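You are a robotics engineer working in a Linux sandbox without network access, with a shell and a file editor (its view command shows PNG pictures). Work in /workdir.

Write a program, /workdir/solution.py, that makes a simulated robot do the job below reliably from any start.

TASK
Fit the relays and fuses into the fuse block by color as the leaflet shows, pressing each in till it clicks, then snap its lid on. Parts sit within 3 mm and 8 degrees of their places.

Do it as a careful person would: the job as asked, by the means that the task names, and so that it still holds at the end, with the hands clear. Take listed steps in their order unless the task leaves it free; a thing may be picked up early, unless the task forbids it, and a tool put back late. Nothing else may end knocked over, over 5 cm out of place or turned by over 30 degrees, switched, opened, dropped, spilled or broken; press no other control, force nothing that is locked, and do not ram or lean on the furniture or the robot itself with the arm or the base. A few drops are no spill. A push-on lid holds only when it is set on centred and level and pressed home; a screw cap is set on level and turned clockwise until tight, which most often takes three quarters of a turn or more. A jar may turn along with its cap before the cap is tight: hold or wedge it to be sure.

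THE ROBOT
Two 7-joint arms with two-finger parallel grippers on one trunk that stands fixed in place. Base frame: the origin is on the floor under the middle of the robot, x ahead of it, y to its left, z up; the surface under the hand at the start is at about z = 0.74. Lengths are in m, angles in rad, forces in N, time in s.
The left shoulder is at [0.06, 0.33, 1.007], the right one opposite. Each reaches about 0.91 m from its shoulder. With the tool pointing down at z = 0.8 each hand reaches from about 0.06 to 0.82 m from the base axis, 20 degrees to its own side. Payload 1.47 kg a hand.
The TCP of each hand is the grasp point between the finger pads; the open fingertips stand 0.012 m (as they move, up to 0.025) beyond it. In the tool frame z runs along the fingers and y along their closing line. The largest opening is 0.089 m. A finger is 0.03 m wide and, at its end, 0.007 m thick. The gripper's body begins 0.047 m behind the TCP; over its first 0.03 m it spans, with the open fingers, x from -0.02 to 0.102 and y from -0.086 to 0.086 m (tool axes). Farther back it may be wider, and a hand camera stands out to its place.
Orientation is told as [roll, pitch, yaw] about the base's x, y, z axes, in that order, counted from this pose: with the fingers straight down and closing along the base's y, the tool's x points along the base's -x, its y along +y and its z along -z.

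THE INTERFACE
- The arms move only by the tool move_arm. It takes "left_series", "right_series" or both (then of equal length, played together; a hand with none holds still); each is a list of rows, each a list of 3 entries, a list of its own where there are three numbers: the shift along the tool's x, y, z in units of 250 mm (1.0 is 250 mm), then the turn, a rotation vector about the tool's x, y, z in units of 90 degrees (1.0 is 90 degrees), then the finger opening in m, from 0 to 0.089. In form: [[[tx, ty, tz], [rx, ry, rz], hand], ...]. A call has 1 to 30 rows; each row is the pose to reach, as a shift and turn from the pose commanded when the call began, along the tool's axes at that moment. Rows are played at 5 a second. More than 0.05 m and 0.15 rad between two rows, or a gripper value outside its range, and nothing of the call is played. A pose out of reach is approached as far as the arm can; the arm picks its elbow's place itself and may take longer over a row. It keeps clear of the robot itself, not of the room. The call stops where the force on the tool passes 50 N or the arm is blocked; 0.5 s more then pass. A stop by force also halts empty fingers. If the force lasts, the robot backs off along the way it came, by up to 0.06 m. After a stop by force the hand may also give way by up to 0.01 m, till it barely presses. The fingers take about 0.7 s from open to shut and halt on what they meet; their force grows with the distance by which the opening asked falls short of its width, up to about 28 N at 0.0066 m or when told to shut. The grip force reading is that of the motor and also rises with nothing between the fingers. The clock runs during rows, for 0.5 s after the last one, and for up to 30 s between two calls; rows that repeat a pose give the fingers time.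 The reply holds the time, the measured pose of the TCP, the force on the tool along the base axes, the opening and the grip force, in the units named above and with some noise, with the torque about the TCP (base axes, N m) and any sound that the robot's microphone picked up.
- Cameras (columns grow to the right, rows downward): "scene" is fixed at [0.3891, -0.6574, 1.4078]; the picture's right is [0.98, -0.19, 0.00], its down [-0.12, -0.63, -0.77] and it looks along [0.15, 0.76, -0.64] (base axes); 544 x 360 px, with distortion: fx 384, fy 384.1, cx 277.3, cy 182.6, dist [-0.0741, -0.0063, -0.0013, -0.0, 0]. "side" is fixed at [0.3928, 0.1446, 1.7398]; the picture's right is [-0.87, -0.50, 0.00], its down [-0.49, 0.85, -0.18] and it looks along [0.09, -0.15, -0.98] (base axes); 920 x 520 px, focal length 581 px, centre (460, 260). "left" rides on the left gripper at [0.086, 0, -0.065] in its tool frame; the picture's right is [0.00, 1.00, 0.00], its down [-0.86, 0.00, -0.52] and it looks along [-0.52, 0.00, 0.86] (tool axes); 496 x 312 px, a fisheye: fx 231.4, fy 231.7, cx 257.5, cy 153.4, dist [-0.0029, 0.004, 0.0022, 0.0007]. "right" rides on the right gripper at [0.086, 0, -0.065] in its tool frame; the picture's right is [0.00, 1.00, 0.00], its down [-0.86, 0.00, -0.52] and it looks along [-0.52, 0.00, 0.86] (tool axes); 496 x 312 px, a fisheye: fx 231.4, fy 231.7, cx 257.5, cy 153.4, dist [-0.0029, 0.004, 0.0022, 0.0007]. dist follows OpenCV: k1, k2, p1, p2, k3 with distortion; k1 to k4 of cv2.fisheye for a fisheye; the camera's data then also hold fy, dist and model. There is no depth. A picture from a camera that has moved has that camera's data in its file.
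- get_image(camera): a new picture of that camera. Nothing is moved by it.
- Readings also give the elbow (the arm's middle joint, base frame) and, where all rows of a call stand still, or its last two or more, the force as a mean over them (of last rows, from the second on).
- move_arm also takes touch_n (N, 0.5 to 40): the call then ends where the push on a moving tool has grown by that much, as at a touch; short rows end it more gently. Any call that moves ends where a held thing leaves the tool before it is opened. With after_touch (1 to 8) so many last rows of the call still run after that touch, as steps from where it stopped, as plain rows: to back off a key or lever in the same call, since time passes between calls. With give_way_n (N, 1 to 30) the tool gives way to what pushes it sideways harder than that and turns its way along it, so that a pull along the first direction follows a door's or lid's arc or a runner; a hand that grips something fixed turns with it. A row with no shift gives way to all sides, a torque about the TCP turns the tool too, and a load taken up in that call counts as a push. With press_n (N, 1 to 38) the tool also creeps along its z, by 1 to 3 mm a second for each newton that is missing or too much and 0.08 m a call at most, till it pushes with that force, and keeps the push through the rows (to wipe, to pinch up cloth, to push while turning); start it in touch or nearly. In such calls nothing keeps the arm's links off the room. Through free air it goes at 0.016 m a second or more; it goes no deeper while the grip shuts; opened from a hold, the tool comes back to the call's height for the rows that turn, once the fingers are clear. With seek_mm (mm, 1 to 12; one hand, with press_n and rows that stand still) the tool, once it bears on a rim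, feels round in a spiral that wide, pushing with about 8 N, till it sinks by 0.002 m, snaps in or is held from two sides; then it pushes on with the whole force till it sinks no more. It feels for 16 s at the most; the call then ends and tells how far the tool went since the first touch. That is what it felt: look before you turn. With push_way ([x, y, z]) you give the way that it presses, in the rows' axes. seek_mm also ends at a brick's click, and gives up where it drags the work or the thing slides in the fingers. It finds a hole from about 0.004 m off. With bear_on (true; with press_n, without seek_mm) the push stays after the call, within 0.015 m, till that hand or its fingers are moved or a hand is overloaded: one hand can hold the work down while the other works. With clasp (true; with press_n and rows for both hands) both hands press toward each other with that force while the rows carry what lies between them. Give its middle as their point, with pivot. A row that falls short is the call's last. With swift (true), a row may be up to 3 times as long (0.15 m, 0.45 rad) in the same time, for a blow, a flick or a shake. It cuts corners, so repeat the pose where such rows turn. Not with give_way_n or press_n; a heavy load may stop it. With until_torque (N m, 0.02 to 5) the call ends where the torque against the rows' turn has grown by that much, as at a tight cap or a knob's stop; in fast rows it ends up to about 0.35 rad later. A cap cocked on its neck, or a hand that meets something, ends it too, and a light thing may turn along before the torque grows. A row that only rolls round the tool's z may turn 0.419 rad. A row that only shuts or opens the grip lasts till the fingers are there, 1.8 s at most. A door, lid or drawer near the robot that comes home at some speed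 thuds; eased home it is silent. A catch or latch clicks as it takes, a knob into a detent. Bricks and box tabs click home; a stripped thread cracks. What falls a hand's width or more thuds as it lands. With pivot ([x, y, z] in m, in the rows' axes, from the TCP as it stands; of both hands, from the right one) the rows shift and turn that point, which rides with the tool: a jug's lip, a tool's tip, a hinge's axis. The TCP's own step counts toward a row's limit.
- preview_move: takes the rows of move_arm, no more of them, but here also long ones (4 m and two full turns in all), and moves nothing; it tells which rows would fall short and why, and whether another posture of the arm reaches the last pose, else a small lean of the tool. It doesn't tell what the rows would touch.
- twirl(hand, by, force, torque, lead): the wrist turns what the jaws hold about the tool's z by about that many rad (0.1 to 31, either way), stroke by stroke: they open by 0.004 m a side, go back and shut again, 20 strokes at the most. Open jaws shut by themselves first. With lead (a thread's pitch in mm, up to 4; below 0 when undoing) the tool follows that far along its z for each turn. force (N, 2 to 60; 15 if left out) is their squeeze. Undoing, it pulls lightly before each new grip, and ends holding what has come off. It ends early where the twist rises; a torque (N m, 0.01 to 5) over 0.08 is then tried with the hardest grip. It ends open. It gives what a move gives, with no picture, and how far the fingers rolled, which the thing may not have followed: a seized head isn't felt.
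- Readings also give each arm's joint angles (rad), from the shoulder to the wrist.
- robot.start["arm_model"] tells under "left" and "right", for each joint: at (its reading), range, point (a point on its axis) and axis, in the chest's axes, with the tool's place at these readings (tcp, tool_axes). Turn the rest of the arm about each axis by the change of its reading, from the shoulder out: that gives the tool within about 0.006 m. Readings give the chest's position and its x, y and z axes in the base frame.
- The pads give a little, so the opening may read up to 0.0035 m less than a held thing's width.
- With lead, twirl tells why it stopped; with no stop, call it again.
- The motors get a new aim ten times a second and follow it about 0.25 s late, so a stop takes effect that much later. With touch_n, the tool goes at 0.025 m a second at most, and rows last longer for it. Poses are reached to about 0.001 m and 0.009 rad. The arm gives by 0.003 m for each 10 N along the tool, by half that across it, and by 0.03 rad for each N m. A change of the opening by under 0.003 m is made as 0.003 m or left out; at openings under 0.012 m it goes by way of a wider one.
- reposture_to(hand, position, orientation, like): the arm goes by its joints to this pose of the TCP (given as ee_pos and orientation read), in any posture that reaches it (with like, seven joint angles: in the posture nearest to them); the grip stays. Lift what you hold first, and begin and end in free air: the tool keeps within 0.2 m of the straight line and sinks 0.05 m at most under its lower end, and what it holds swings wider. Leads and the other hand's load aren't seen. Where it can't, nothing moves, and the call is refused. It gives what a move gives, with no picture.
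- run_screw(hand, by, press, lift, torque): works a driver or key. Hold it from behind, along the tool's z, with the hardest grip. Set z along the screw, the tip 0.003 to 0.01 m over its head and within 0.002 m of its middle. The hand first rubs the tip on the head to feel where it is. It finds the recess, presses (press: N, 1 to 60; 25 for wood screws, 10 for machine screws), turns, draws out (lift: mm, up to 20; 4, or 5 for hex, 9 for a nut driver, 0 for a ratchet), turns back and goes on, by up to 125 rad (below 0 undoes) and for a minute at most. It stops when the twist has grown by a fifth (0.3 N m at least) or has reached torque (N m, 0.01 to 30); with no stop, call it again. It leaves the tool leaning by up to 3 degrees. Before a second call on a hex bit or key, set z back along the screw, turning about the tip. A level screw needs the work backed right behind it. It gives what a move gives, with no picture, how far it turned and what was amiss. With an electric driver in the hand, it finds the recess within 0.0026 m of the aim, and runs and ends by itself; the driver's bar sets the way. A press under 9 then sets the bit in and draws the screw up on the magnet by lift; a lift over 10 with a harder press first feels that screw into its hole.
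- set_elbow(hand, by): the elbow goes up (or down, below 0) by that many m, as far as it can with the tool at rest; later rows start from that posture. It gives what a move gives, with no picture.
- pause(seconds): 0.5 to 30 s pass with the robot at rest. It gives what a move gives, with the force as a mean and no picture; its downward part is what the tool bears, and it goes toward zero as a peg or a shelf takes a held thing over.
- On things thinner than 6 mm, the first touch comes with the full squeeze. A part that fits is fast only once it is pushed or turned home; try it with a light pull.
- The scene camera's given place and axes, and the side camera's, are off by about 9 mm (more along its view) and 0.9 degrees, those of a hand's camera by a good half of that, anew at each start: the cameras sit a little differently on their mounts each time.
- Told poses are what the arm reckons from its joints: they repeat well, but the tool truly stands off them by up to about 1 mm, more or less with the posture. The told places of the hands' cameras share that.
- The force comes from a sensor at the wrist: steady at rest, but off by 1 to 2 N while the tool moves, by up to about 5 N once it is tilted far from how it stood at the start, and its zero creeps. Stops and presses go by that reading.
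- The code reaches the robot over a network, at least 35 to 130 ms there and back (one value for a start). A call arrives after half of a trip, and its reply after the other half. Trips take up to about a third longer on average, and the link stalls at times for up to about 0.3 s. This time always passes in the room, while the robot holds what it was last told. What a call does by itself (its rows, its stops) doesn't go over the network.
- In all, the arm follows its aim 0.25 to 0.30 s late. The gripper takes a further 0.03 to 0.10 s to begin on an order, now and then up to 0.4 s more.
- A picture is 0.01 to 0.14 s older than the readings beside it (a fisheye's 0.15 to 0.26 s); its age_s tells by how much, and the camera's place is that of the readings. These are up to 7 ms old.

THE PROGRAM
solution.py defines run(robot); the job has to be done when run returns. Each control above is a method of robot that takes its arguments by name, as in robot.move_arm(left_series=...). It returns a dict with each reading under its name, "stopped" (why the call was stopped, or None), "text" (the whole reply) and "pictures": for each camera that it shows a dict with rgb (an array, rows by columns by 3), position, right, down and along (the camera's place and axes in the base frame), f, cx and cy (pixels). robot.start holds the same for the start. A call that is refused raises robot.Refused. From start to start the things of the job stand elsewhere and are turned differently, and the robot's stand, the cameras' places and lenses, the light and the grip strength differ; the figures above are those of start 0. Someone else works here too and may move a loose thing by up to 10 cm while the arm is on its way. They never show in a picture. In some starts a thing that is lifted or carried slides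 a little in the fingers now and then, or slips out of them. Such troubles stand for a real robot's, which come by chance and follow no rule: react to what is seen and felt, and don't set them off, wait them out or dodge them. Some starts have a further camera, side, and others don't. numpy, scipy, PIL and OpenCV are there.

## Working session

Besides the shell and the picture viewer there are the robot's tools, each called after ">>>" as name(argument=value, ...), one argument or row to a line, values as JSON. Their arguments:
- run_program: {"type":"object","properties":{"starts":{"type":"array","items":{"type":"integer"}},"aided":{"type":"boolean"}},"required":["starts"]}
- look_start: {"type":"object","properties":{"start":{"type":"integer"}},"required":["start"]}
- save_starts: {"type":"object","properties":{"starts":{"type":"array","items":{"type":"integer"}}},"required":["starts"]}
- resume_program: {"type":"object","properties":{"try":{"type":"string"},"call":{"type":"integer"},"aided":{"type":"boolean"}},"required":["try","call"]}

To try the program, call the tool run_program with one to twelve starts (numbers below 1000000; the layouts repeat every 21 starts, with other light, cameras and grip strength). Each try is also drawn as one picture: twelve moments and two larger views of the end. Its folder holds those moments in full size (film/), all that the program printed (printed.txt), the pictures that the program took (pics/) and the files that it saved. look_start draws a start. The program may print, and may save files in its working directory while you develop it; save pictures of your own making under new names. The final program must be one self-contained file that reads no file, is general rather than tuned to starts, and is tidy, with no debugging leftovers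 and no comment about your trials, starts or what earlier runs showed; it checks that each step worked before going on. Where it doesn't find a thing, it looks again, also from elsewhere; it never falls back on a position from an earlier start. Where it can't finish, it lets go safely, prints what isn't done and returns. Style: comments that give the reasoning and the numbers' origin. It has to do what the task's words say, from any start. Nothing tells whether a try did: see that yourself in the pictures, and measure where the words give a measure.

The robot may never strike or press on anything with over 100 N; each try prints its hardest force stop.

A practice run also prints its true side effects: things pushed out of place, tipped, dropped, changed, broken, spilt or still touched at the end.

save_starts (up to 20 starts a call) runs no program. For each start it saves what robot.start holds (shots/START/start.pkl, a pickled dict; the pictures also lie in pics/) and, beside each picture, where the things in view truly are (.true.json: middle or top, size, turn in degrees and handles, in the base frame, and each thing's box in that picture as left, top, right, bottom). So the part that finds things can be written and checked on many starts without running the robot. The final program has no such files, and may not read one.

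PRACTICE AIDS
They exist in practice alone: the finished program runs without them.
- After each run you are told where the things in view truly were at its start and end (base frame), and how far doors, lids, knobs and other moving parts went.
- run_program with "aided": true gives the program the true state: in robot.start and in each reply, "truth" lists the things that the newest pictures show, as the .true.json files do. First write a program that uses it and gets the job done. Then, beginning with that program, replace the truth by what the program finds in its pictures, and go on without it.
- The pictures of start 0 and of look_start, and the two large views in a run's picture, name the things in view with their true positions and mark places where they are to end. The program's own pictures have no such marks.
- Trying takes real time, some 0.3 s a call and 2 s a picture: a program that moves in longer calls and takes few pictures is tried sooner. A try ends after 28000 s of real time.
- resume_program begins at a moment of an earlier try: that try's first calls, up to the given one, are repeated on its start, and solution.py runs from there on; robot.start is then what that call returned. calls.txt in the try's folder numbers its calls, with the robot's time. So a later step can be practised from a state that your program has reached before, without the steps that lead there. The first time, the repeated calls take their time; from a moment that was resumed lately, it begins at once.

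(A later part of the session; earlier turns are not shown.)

>>> run_program(
  starts=[258,217,218,219,220],
)

```text
start 258: the program ran to its end; ended at 1294 s after 826 calls; force stops 0; side effects: none; picture: runs/058_start258/film.png
truly, at the start (base frame, m): red fuse middle [0.633, 0.185, 0.762], turned 0.0 degrees; yellow fuse middle [0.558, 0.251, 0.744], turned 90.0 degrees; blue fuse middle [0.73, 0.138, 0.744], turned -51.0 degrees; green fuse middle [0.46, -0.002, 0.744], turned 42.0 degrees; brown fuse middle [0.384, 0.18, 0.744], turned 103.0 degrees; orange fuse middle [0.609, 0.129, 0.744], turned 89.0 degrees; white fuse middle [0.696, 0.256, 0.744], turned 67.0 degrees; black relay middle [0.597, -0.282, 0.754], turned -115.0 degrees; grey relay middle [0.535, -0.225, 0.764], turned 0.0 degrees; black relay middle [0.532, -0.322, 0.754], turned 159.0 degrees; purple relay middle [0.685, -0.295, 0.748], turned 179.0 degrees; teal relay middle [0.619, -0.075, 0.748], turned -78.0 degrees; fuse block lid middle [0.7, -0.02, 0.767], turned -90.0 degrees; spacer sleeve middle [0.503, -0.44, 0.751], turned -90.0 degrees; carbon drag washer middle [0.58, -0.443, 0.761], turned -90.0 degrees; main gear middle [0.503, -0.515, 0.744], turned -90.0 degrees
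truly, at the end (base frame, m): red fuse middle [0.511, 0.064, 0.775], turned 90.0 degrees; yellow fuse middle [0.511, 0.036, 0.775], turned 90.0 degrees; blue fuse middle [0.511, 0.008, 0.775], turned 90.0 degrees; green fuse middle [0.511, -0.02, 0.775], turned 89.0 degrees; brown fuse middle [0.511, -0.048, 0.776], turned 90.0 degrees; orange fuse middle [0.511, -0.076, 0.775], turned 90.0 degrees; white fuse middle [0.511, -0.104, 0.775], turned 90.0 degrees; black relay middle [0.565, -0.03, 0.777], turned -90.0 degrees; grey relay middle [0.565, 0.016, 0.777], turned -90.0 degrees; black relay middle [0.565, 0.062, 0.777], turned -90.0 degrees; purple relay middle [0.565, -0.072, 0.777], turned -90.0 degrees; teal relay middle [0.565, -0.108, 0.777], turned -90.0 degrees; fuse block lid middle [0.54, -0.02, 0.791], turned -90.0 degrees; decoy wing middle [0.466, 0.55, 0.759], turned -180.0 degrees; spacer sleeve middle [0.503, -0.44, 0.751], turned -90.0 degrees; main gear middle [0.503, -0.515, 0.744], turned -90.0 degrees
black part: the black one is not where it was
black part: it slipped out of the right hand
All parts are fitted and the lid is snapped on.

start 217: the program ran to its end; ended at 1570 s after 997 calls; force stops 0; side effects: none; picture: runs/058_start217/film.png
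truly, at the start (base frame, m): red fuse middle [0.622, 0.16, 0.744], turned -136.0 degrees; yellow fuse middle [0.464, -0.01, 0.744], turned 148.0 degrees; blue fuse middle [0.744, 0.025, 0.744], turned -30.0 degrees; green fuse middle [0.594, 0.046, 0.744], turned 17.0 degrees; brown fuse middle [0.503, 0.124, 0.744], turned -13.0 degrees; orange fuse middle [0.677, 0.017, 0.744], turned -166.0 degrees; white fuse middle [0.768, 0.148, 0.744], turned 171.0 degrees; black relay middle [0.596, -0.411, 0.754], turned -170.0 degrees; grey relay middle [0.585, -0.325, 0.764], turned 0.0 degrees; black relay middle [0.476, -0.256, 0.754], turned 62.0 degrees; purple relay middle [0.747, -0.408, 0.748], turned 23.0 degrees; teal relay middle [0.54, -0.252, 0.748], turned 132.0 degrees; fuse block lid middle [0.727, -0.161, 0.767], turned -93.0 degrees; spacer sleeve middle [0.553, -0.54, 0.751], turned -90.0 degrees; carbon drag washer middle [0.63, -0.543, 0.761], turned -90.0 degrees; decoy wing middle [0.516, 0.45, 0.759], turned -180.0 degrees
truly, at the end (base frame, m): red fuse middle [0.561, -0.036, 0.775], turned 90.0 degrees; yellow fuse middle [0.561, -0.064, 0.775], turned -90.0 degrees; blue fuse middle [0.561, -0.092, 0.775], turned -90.0 degrees; green fuse middle [0.561, -0.12, 0.775], turned 90.0 degrees; brown fuse middle [0.561, -0.148, 0.775], turned -90.0 degrees; orange fuse middle [0.561, -0.176, 0.775], turned 90.0 degrees; white fuse middle [0.561, -0.204, 0.775], turned 90.0 degrees; black relay middle [0.615, -0.13, 0.777], turned -90.0 degrees; grey relay middle [0.615, -0.084, 0.777], turned 90.0 degrees; black relay middle [0.615, -0.038, 0.777], turned -90.0 degrees; purple relay middle [0.615, -0.172, 0.777], turned 90.0 degrees; teal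 relay middle [0.615, -0.208, 0.777], turned 90.0 degrees; fuse block lid middle [0.59, -0.12, 0.791], turned -90.0 degrees; decoy wing middle [0.516, 0.45, 0.759], turned -180.0 degrees; spacer sleeve middle [0.553, -0.54, 0.751], turned -90.0 degrees; main gear middle [0.553, -0.615, 0.744], turned -90.0 degrees
black part: the black one is not where it was
black part: it sits askew in the left hand
black part: the left hand was stopped on its way: stopped in row 1 (left hand): the held thing left the tool; the commanded pose is now the measured one
brown part: it slipped out of the right hand
All parts are fitted and the lid is snapped on.

start 218: the program ran to its end; ended at 1447 s after 902 calls; force stops 0; side effects: none; picture: runs/058_start218/film.png
truly, at the start (base frame, m): red fuse middle [0.683, 0.085, 0.762], turned 0.0 degrees; yellow fuse middle [0.568, 0.193, 0.744], turned 123.0 degrees; blue fuse middle [0.797, 0.157, 0.744], turned 4.0 degrees; green fuse middle [0.451, 0.044, 0.744], turned -47.0 degrees; brown fuse middle [0.409, 0.144, 0.744], turned 16.0 degrees; orange fuse middle [0.634, 0.161, 0.744], turned 143.0 degrees; white fuse middle [0.732, 0.157, 0.744], turned 152.0 degrees; black relay middle [0.717, -0.263, 0.754], turned 0.0 degrees; grey relay middle [0.59, -0.262, 0.758], turned -102.0 degrees; black relay middle [0.414, -0.139, 0.754], turned 117.0 degrees; purple relay middle [0.783, -0.254, 0.748], turned -20.0 degrees; teal relay middle [0.66, -0.288, 0.748], turned -23.0 degrees; fuse block lid middle [0.738, -0.101, 0.767], turned -91.0 degrees; decoy wing middle [0.516, 0.45, 0.759], turned -180.0 degrees; decoy battery middle [0.763, 0.371, 0.757], turned 0.0 degrees; decoy battery middle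 [0.763, 0.433, 0.757], turned 0.0 degrees
truly, at the end (base frame, m): red fuse middle [0.561, -0.036, 0.775], turned 90.0 degrees; yellow fuse middle [0.561, -0.064, 0.775], turned 90.0 degrees; blue fuse middle [0.561, -0.092, 0.775], turned 90.0 degrees; green fuse middle [0.561, -0.12, 0.775], turned 90.0 degrees; brown fuse middle [0.561, -0.148, 0.775], turned 90.0 degrees; orange fuse middle [0.561, -0.176, 0.775], turned 90.0 degrees; white fuse middle [0.561, -0.204, 0.775], turned 90.0 degrees; black relay middle [0.615, -0.13, 0.777], turned 90.0 degrees; grey relay middle [0.615, -0.084, 0.777], turned -90.0 degrees; black relay middle [0.615, -0.038, 0.777], turned -90.0 degrees; purple relay middle [0.615, -0.172, 0.777], turned 90.0 degrees; teal relay middle [0.615, -0.208, 0.777], turned 90.0 degrees; fuse block lid middle [0.59, -0.12, 0.791], turned -90.0 degrees; decoy wing middle [0.516, 0.45, 0.759], turned -180.0 degrees; spacer sleeve middle [0.553, -0.54, 0.751], turned -90.0 degrees; main gear middle [0.553, -0.615, 0.744], turned -90.0 degrees
lid: it slipped out of the right hand
All parts are fitted and the lid is snapped on.

start 219: the program ran to its end; ended at 1567 s after 985 calls; force stops 0; side effects: none; picture: runs/058_start219/film.png
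truly, at the start (base frame, m): red fuse middle [0.597, 0.256, 0.744], turned 33.0 degrees; yellow fuse middle [0.372, 0.059, 0.744], turned -145.0 degrees; blue fuse middle [0.731, 0.141, 0.744], turned -117.0 degrees; green fuse middle [0.498, 0.121, 0.744], turned -114.0 degrees; brown fuse middle [0.404, 0.236, 0.744], turned -106.0 degrees; orange fuse middle [0.598, 0.119, 0.744], turned -72.0 degrees; white fuse middle [0.673, 0.185, 0.762], turned 0.0 degrees; black relay middle [0.614, -0.137, 0.754], turned 90.0 degrees; grey relay middle [0.565, -0.164, 0.754], turned -147.0 degrees; black relay middle [0.43, -0.013, 0.754], turned 96.0 degrees; purple relay middle [0.734, -0.17, 0.748], turned -12.0 degrees; teal relay middle [0.66, -0.307, 0.748], turned -24.0 degrees; fuse block lid middle [0.7, -0.02, 0.767], turned -90.0 degrees; spacer sleeve middle [0.503, -0.44, 0.751], turned -90.0 degrees; carbon drag washer middle [0.58, -0.443, 0.761], turned -90.0 degrees
truly, at the end (base frame, m): red fuse middle [0.511, 0.064, 0.775], turned 90.0 degrees; yellow fuse middle [0.511, 0.036, 0.776], turned 90.0 degrees; blue fuse middle [0.511, 0.008, 0.775], turned 90.0 degrees; green fuse middle [0.511, -0.02, 0.775], turned 90.0 degrees; brown fuse middle [0.511, -0.048, 0.776], turned 90.0 degrees; orange fuse middle [0.511, -0.076, 0.775], turned -90.0 degrees; white fuse middle [0.511, -0.104, 0.776], turned 90.0 degrees; black relay middle [0.565, -0.03, 0.777], turned -90.0 degrees; grey relay middle [0.565, 0.016, 0.777], turned -90.0 degrees; black relay middle [0.565, 0.062, 0.777], turned 90.0 degrees; purple relay middle [0.565, -0.072, 0.777], turned -90.0 degrees; teal relay middle [0.566, -0.108, 0.777], turned -90.0 degrees; fuse block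 lid middle [0.54, -0.02, 0.791], turned -90.0 degrees; decoy wing middle [0.466, 0.55, 0.759], turned -180.0 degrees; spacer sleeve middle [0.503, -0.44, 0.751], turned -90.0 degrees; main gear middle [0.503, -0.515, 0.744], turned -90.0 degrees
black part: it slipped out of the left hand
green part: it slipped out of the left hand
orange part: it slipped out of the right hand
All parts are fitted and the lid is snapped on.

start 220: the program ran to its end; ended at 1764 s after 1010 calls; force stops 0; side effects: none; picture: runs/058_start220/film.png
truly, at the start (base frame, m): red fuse middle [0.633, 0.285, 0.762], turned 0.0 degrees; yellow fuse middle [0.574, 0.355, 0.744], turned -129.0 degrees; blue fuse middle [0.749, 0.33, 0.744], turned -104.0 degrees; green fuse middle [0.477, 0.226, 0.744], turned -127.0 degrees; brown fuse middle [0.46, 0.327, 0.744], turned -165.0 degrees; orange fuse middle [0.593, 0.285, 0.762], turned 0.0 degrees; white fuse middle [0.707, 0.329, 0.744], turned -125.0 degrees; black relay middle [0.656, -0.059, 0.754], turned -135.0 degrees; grey relay middle [0.451, -0.003, 0.754], turned -153.0 degrees; black relay middle [0.371, 0.015, 0.754], turned 153.0 degrees; purple relay middle [0.825, -0.18, 0.748], turned 148.0 degrees; teal relay middle [0.639, -0.178, 0.748], turned 55.0 degrees; fuse block lid middle [0.691, 0.1, 0.767], turned -90.0 degrees; spacer sleeve middle [0.503, -0.34, 0.751], turned -90.0 degrees; carbon drag washer middle [0.58, -0.343, 0.761], turned -90.0 degrees; decoy wing middle [0.466, 0.65, 0.759], turned -180.0 degrees
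truly, at the end (base frame, m): red fuse middle [0.511, 0.164, 0.775], turned 90.0 degrees; yellow fuse middle [0.511, 0.136, 0.776], turned 90.0 degrees; blue fuse middle [0.511, 0.108, 0.776], turned 90.0 degrees; green fuse middle [0.511, 0.08, 0.775], turned 90.0 degrees; brown fuse middle [0.511, 0.052, 0.775], turned 90.0 degrees; orange fuse middle [0.511, 0.024, 0.775], turned 90.0 degrees; white fuse middle [0.511, -0.004, 0.775], turned 90.0 degrees; black relay middle [0.565, 0.07, 0.777], turned 90.0 degrees; grey relay middle [0.565, 0.116, 0.777], turned -90.0 degrees; black relay middle [0.565, 0.162, 0.777], turned 90.0 degrees; purple relay middle [0.565, 0.028, 0.777], turned 90.0 degrees; teal relay middle [0.565, -0.008, 0.777], turned 90.0 degrees; fuse block lid middle [0.54, 0.08, 0.791], turned -90.0 degrees; main gear middle [0.503, -0.415, 0.744], turned -90.0 degrees; spacer sleeve middle [0.503, -0.34, 0.751], turned -90.0 degrees; steel drag washer middle [0.58, -0.407, 0.761], turned -90.0 degrees
black part: it slipped out of the left hand
black part: it slipped out of the left hand
green part: the left hand was stopped on its way: stopped in row 7 (left hand): the held thing left the tool; the commanded pose is now the measured one
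green part: it slipped out of the left hand
All parts are fitted and the lid is snapped on.
```

```bash
cd /workdir; cmp solution.py dev/final_056.py && echo same; sed -n 1,45p solution.py; grep -n -i -E "\b(start [0-9]|starts|trial|earlier run|truth|debug|todo|open\(|imwrite|pickle|time\.sleep|practice|aided)\b" solution.py; grep -n "print(" solution.py; grep -n -E "^(import|from) " solution.py; sed -n '/^# -* the things/,/^# -* the arms/p' solution.py | head -100
```

```text
same
"""Fits the relays and fuses into the fuse block as the leaflet shows, then snaps its lid on.

1. Looking round. The hand cameras find the block and calibrate themselves on its sockets. Models
   of the parts, the lid, the holder strips and the leaflet are then fitted to views from all round.
2. Fitting. A part can only be pushed home when it is held by its head. One that stands in a strip
   is taken so at once; one that lies is picked up by one hand and passed to the other. Where there
   is no room for that, it is first slid clear or laid on a free spot.
3. Closing. The lid is measured in the hand, set on and pressed home.

Each step is checked: a place by a last look, a hold by the jaws' opening, a seat by its click.
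Whatever has been moved or has slipped from the fingers is searched for anew.
"""

import contextlib
import functools
import itertools
import re

import cv2
import numpy as np
from scipy.ndimage import gaussian_filter
from scipy.optimize import least_squares
from scipy.spatial.transform import Rotation

MM = 1e-3
HANDS = ("left", "right")
SIDE = {"left": 1.0, "right": -1.0}
OTHER = {"left": "right", "right": "left"}
EX, EY, EZ = np.eye(3)


# ---------------------------------------------------------------- geometry
# A pose is a 4 x 4 matrix; most helpers also take stacks of them.

def pose(p=(0, 0, 0), R=None):
    p = np.asarray(p, float)
    R = np.eye(3) if R is None else np.asarray(R, float)
    T = np.zeros(np.broadcast_shapes(p.shape[:-1], R.shape[:-2]) + (4, 4))
    T[..., :3, :3], T[..., :3, 3], T[..., 3, 3] = R, p, 1
    return T


def turn(vector):
    return Rotation.from_rotvec(vector).as_matrix()

1299:        starts = pose(point + 0.013 * np.array([0 * EX, EX, -EX, EY, -EY])) @ inv(BIG_RELAY.body[0])
1300:        part = max((tumbled(clearest(sights, point, 6), Part("black", T)) for T in starts), key=lambda p: p.score)
2324:            if plan is None:        # it may have been misjudged, so the next attempt starts from a new look
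1144:def footprint(boxes, grid):
1261:        allowed = self.top & ~footprint(self.tall(), self.grid) & (reach < 0.94)    # 0.91 m and the fingertips
1295:        seen *= footprint(placed(self.block, [BLOCK_BODY]), self.grid)
1309:        under = self.bare[footprint(grown(part.boxes[:1], CELL), self.grid)]
1368:        self.clutter = blobs(inland & ~self.bare & ~footprint(grown(explained, 0.02), self.grid), self.grid)
2068:        taken = ~table.top | footprint(table.obstacles() + table.bumps, table.grid)
2403:                print(f"{name}: {trouble}")
2436:    print("Not done: " + "; ".join(undone) if undone else "All parts are fitted and the lid is snapped on.")
14:import contextlib
15:import functools
16:import itertools
17:import re
19:import cv2
20:import numpy as np
21:from scipy.ndimage import gaussian_filter
22:from scipy.optimize import least_squares
23:from scipy.spatial.transform import Rotation
# ---------------------------------------------------------------- the things
# Sizes are in mm and were measured on the kit. Where things stand is always looked up.

class Shape:
    """A fuse or relay. Its frame: x across the width, y through the thickness, z from the
    blades to the head, with the origin where the blades leave the body."""

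    def __init__(self, width, thickness, length, blade_x, blade_y, blade_width):
        self.size = np.array([width, thickness, length]) * MM
        self.body = box((-width / 2, width / 2), (-thickness / 2, thickness / 2), (0, length))
        self.blades = [box((x - blade_width / 2, x + blade_width / 2), (y - 0.5, y + 0.5), (-12, 0))
                       for x in (-blade_x, blade_x) for y in sorted({-blade_y, blade_y})]
        self.boxes = [self.body] + self.blades
        self.hull = box((-width / 2, width / 2), (-thickness / 2, thickness / 2), (-12, length))


BLADE = 12 * MM
FUSE = Shape(29, 9, 22, 8.3, 0, 8)
BIG_RELAY = Shape(28, 28, 25, 6.2, 5.6, 6.3)
SMALL_RELAY = Shape(23, 16, 25, 5, 4, 4.8)

# Each part's shape, and its red, green and blue under a light in which the table's wood reads WOOD.
WOOD = np.array([170.0, 152.0, 125.0])
KINDS = {
    "black": (BIG_RELAY, (36, 36, 38)), "grey": (BIG_RELAY, (146, 148, 151)),
    "teal": (SMALL_RELAY, (60, 148, 155)), "purple": (SMALL_RELAY, (116, 80, 160)),
    "red": (FUSE, (178, 56, 52)), "yellow": (FUSE, (195, 176, 70)), "blue": (FUSE, (56, 108, 186)),
    "green": (FUSE, (62, 148, 82)), "brown": (FUSE, (118, 82, 54)), "orange": (FUSE, (205, 130, 60)),
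    "white": (FUSE, (211, 212, 213)),
}

# The leaflet's steps 2 to 5: colour and socket (x, y) in the block's frame. That frame lies in
# the middle of the top face, with x from the fuse row to the relay row.
STEPS = (
    (("grey", 25, 36), ("black", 25, 82), ("black", 25, -10)),
    (("teal", 25, -88), ("purple", 25, -52)),
    (("green", -29, 0), ("blue", -29, 28), ("yellow", -29, 56), ("red", -29, 84)),
    (("white", -29, -84), ("orange", -29, -56), ("brown", -29, -28)),
)
SOCKETS = [socket for step in STEPS for socket in step]

BLOCK_HEIGHT = 30 * MM
COLLAR_HEIGHT, COLLAR_PLAY, COLLAR_WALL = 5.0, 0.5, 2.0
BLOCK_BODY = box((-55, 55), (-115, 115), (-30, 0))
UNDER_LEDGE = box((-59, 59), (-119, 119), (-30, -9))
BLOCK_BOXES = [BLOCK_BODY,
               box((-59, 59), (-119, 119), (-9, -6)),         # the ledge that takes the lid
               box((-11, 11), (-137, 137), (-30, -24)),       # bolted tabs
               box((-47, 42), (-99, 99), (0, COLLAR_HEIGHT))]  # all collars
STRIP_BOX = box((-135, 135), (-20, 20), (0, 17))
# The leaflet's frame lies in its face, at the middle of its foot; it leans back by 28 degrees.
LEAFLET_LEAN, LEAFLET_FACE = turn(0.49 * EY), box((0, 1), (-210, 210), (0, 300))
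LEAFLET_STAND = box((0, 175), (-210, 210), (0, 300))
LID_BODY, LID_HANDLE = box((-58, 58), (-118, 118), (0, 37)), box((-6, 6), (-32.5, 32.5), (37, 55))
LID_BOXES = [LID_BODY, LID_HANDLE]
LID_OVERLAP = 6 * MM    # its rim comes down over the block as far as the ledge
# How high things stand on the table: the lid with its handle, and a seated relay, are 55 mm tall.
# Once it has been let go of, the lid may lie on the block (79 mm), or aslant on the relays.
HEADROOM, LID_HEADROOM = 58 * MM, 100 * MM


class LID:
    """As a thing to be held, the lid is its handle."""
    body, hull, boxes = LID_HANDLE, LID_HANDLE, LID_BOXES


def fingertip(gap):
    """How far the tips stand beyond the TCP: they swing on links as the jaws close."""
    return np.interp(gap / MM, (0, 15, 29, 45, 60, 89), (25, 25.5, 25, 23.7, 21.2, 12.3)) * MM


def finger_boxes(gap):
    g, t = gap / MM / 2, fingertip(gap) / MM
    return [box((-x, x), (s * g, s * (g + y)), (t - back, t - front))
            for s in (-1, 1)
            for x, y, front, back in ((15, 6.5, 0, 40), (11, 13.5, 10, 45), (18, 18, 40, 55))]


def hand_boxes(gap):
    """The gripper in its tool frame: fingers, links, body, wrist, side box and camera."""
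    links = np.interp(gap / MM, (0, 40, 89), (55, 74, 88))
    return finger_boxes(gap) + [
        box((-12, 12), (-links, links), (-90, fingertip(gap) / MM - 54)),
        box((-38, 38), (-56, 56), (-130, -47)), box((-50, 50), (-50, 50), (-290, -130)),
        box((-58, -30), (-20, 20), (-123, -83)), box((30, 115), (-16, 16), (-125, -62))]


# ---------------------------------------------------------------- the arms
```

```bash
cd /workdir; grep -c -E "slipped|held thing left" runs/05[678]_*/printed.txt | awk -F: '{n+=$2; t+=($2>0); a++} END{print n" slips in "t" of "a" tries"}'; grep -h -c "no proper hold" runs/05[678]_*/printed.txt | paste -sd+ | python -c "print(eval(input()),'missed grips')"; grep -l "All parts are fitted" runs/05[678]_*/printed.txt | wc -l; for r in runs/05[678]_*; do cmp -s $r/solution.py solution.py || echo differs $r; done
```

```text
24 slips in 11 of 21 tries
5 missed grips
21
```

View /workdir/runs/058_start218/film.png

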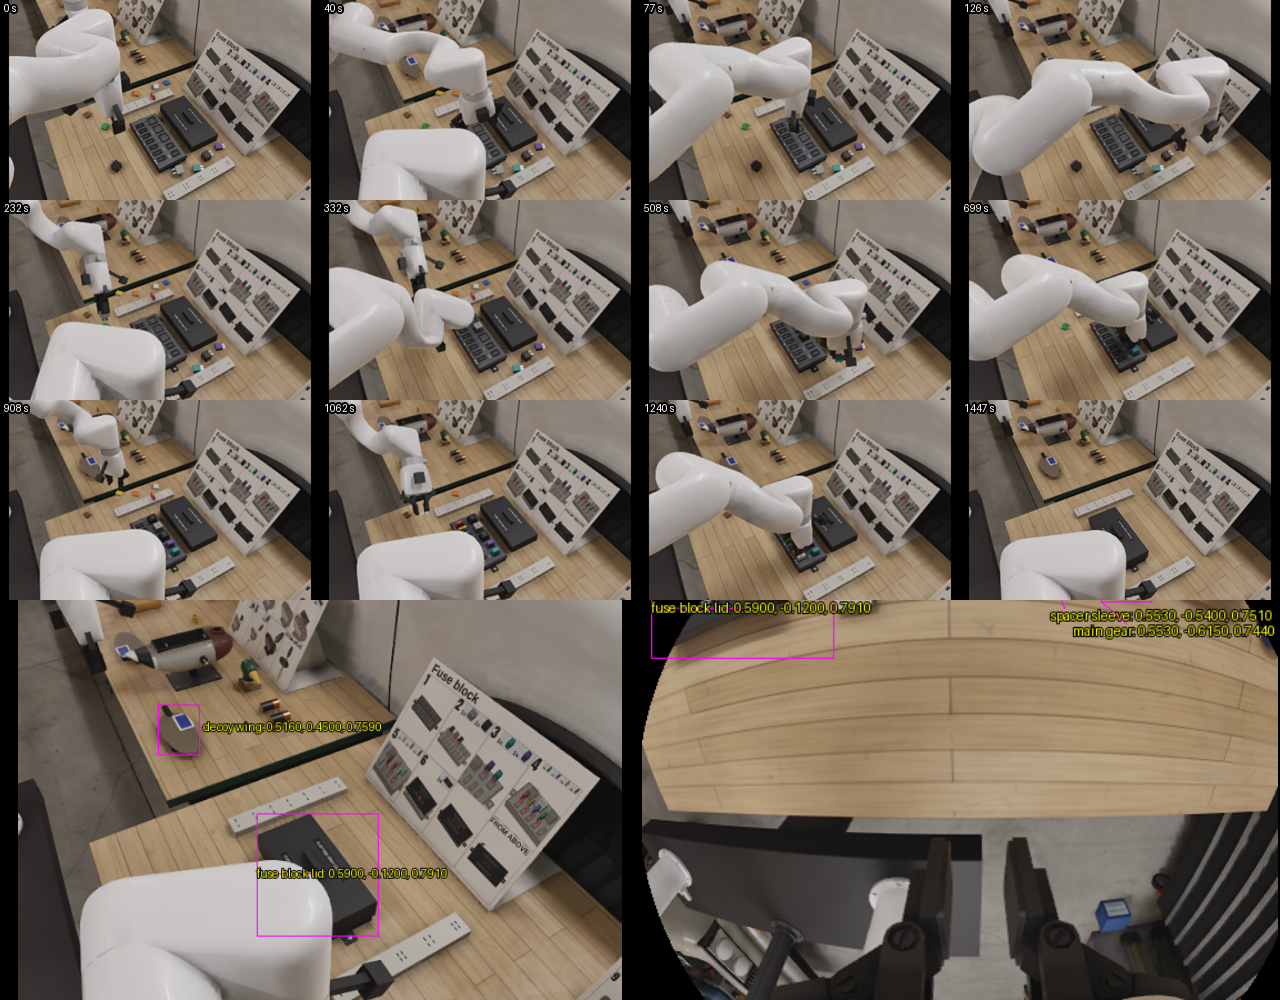

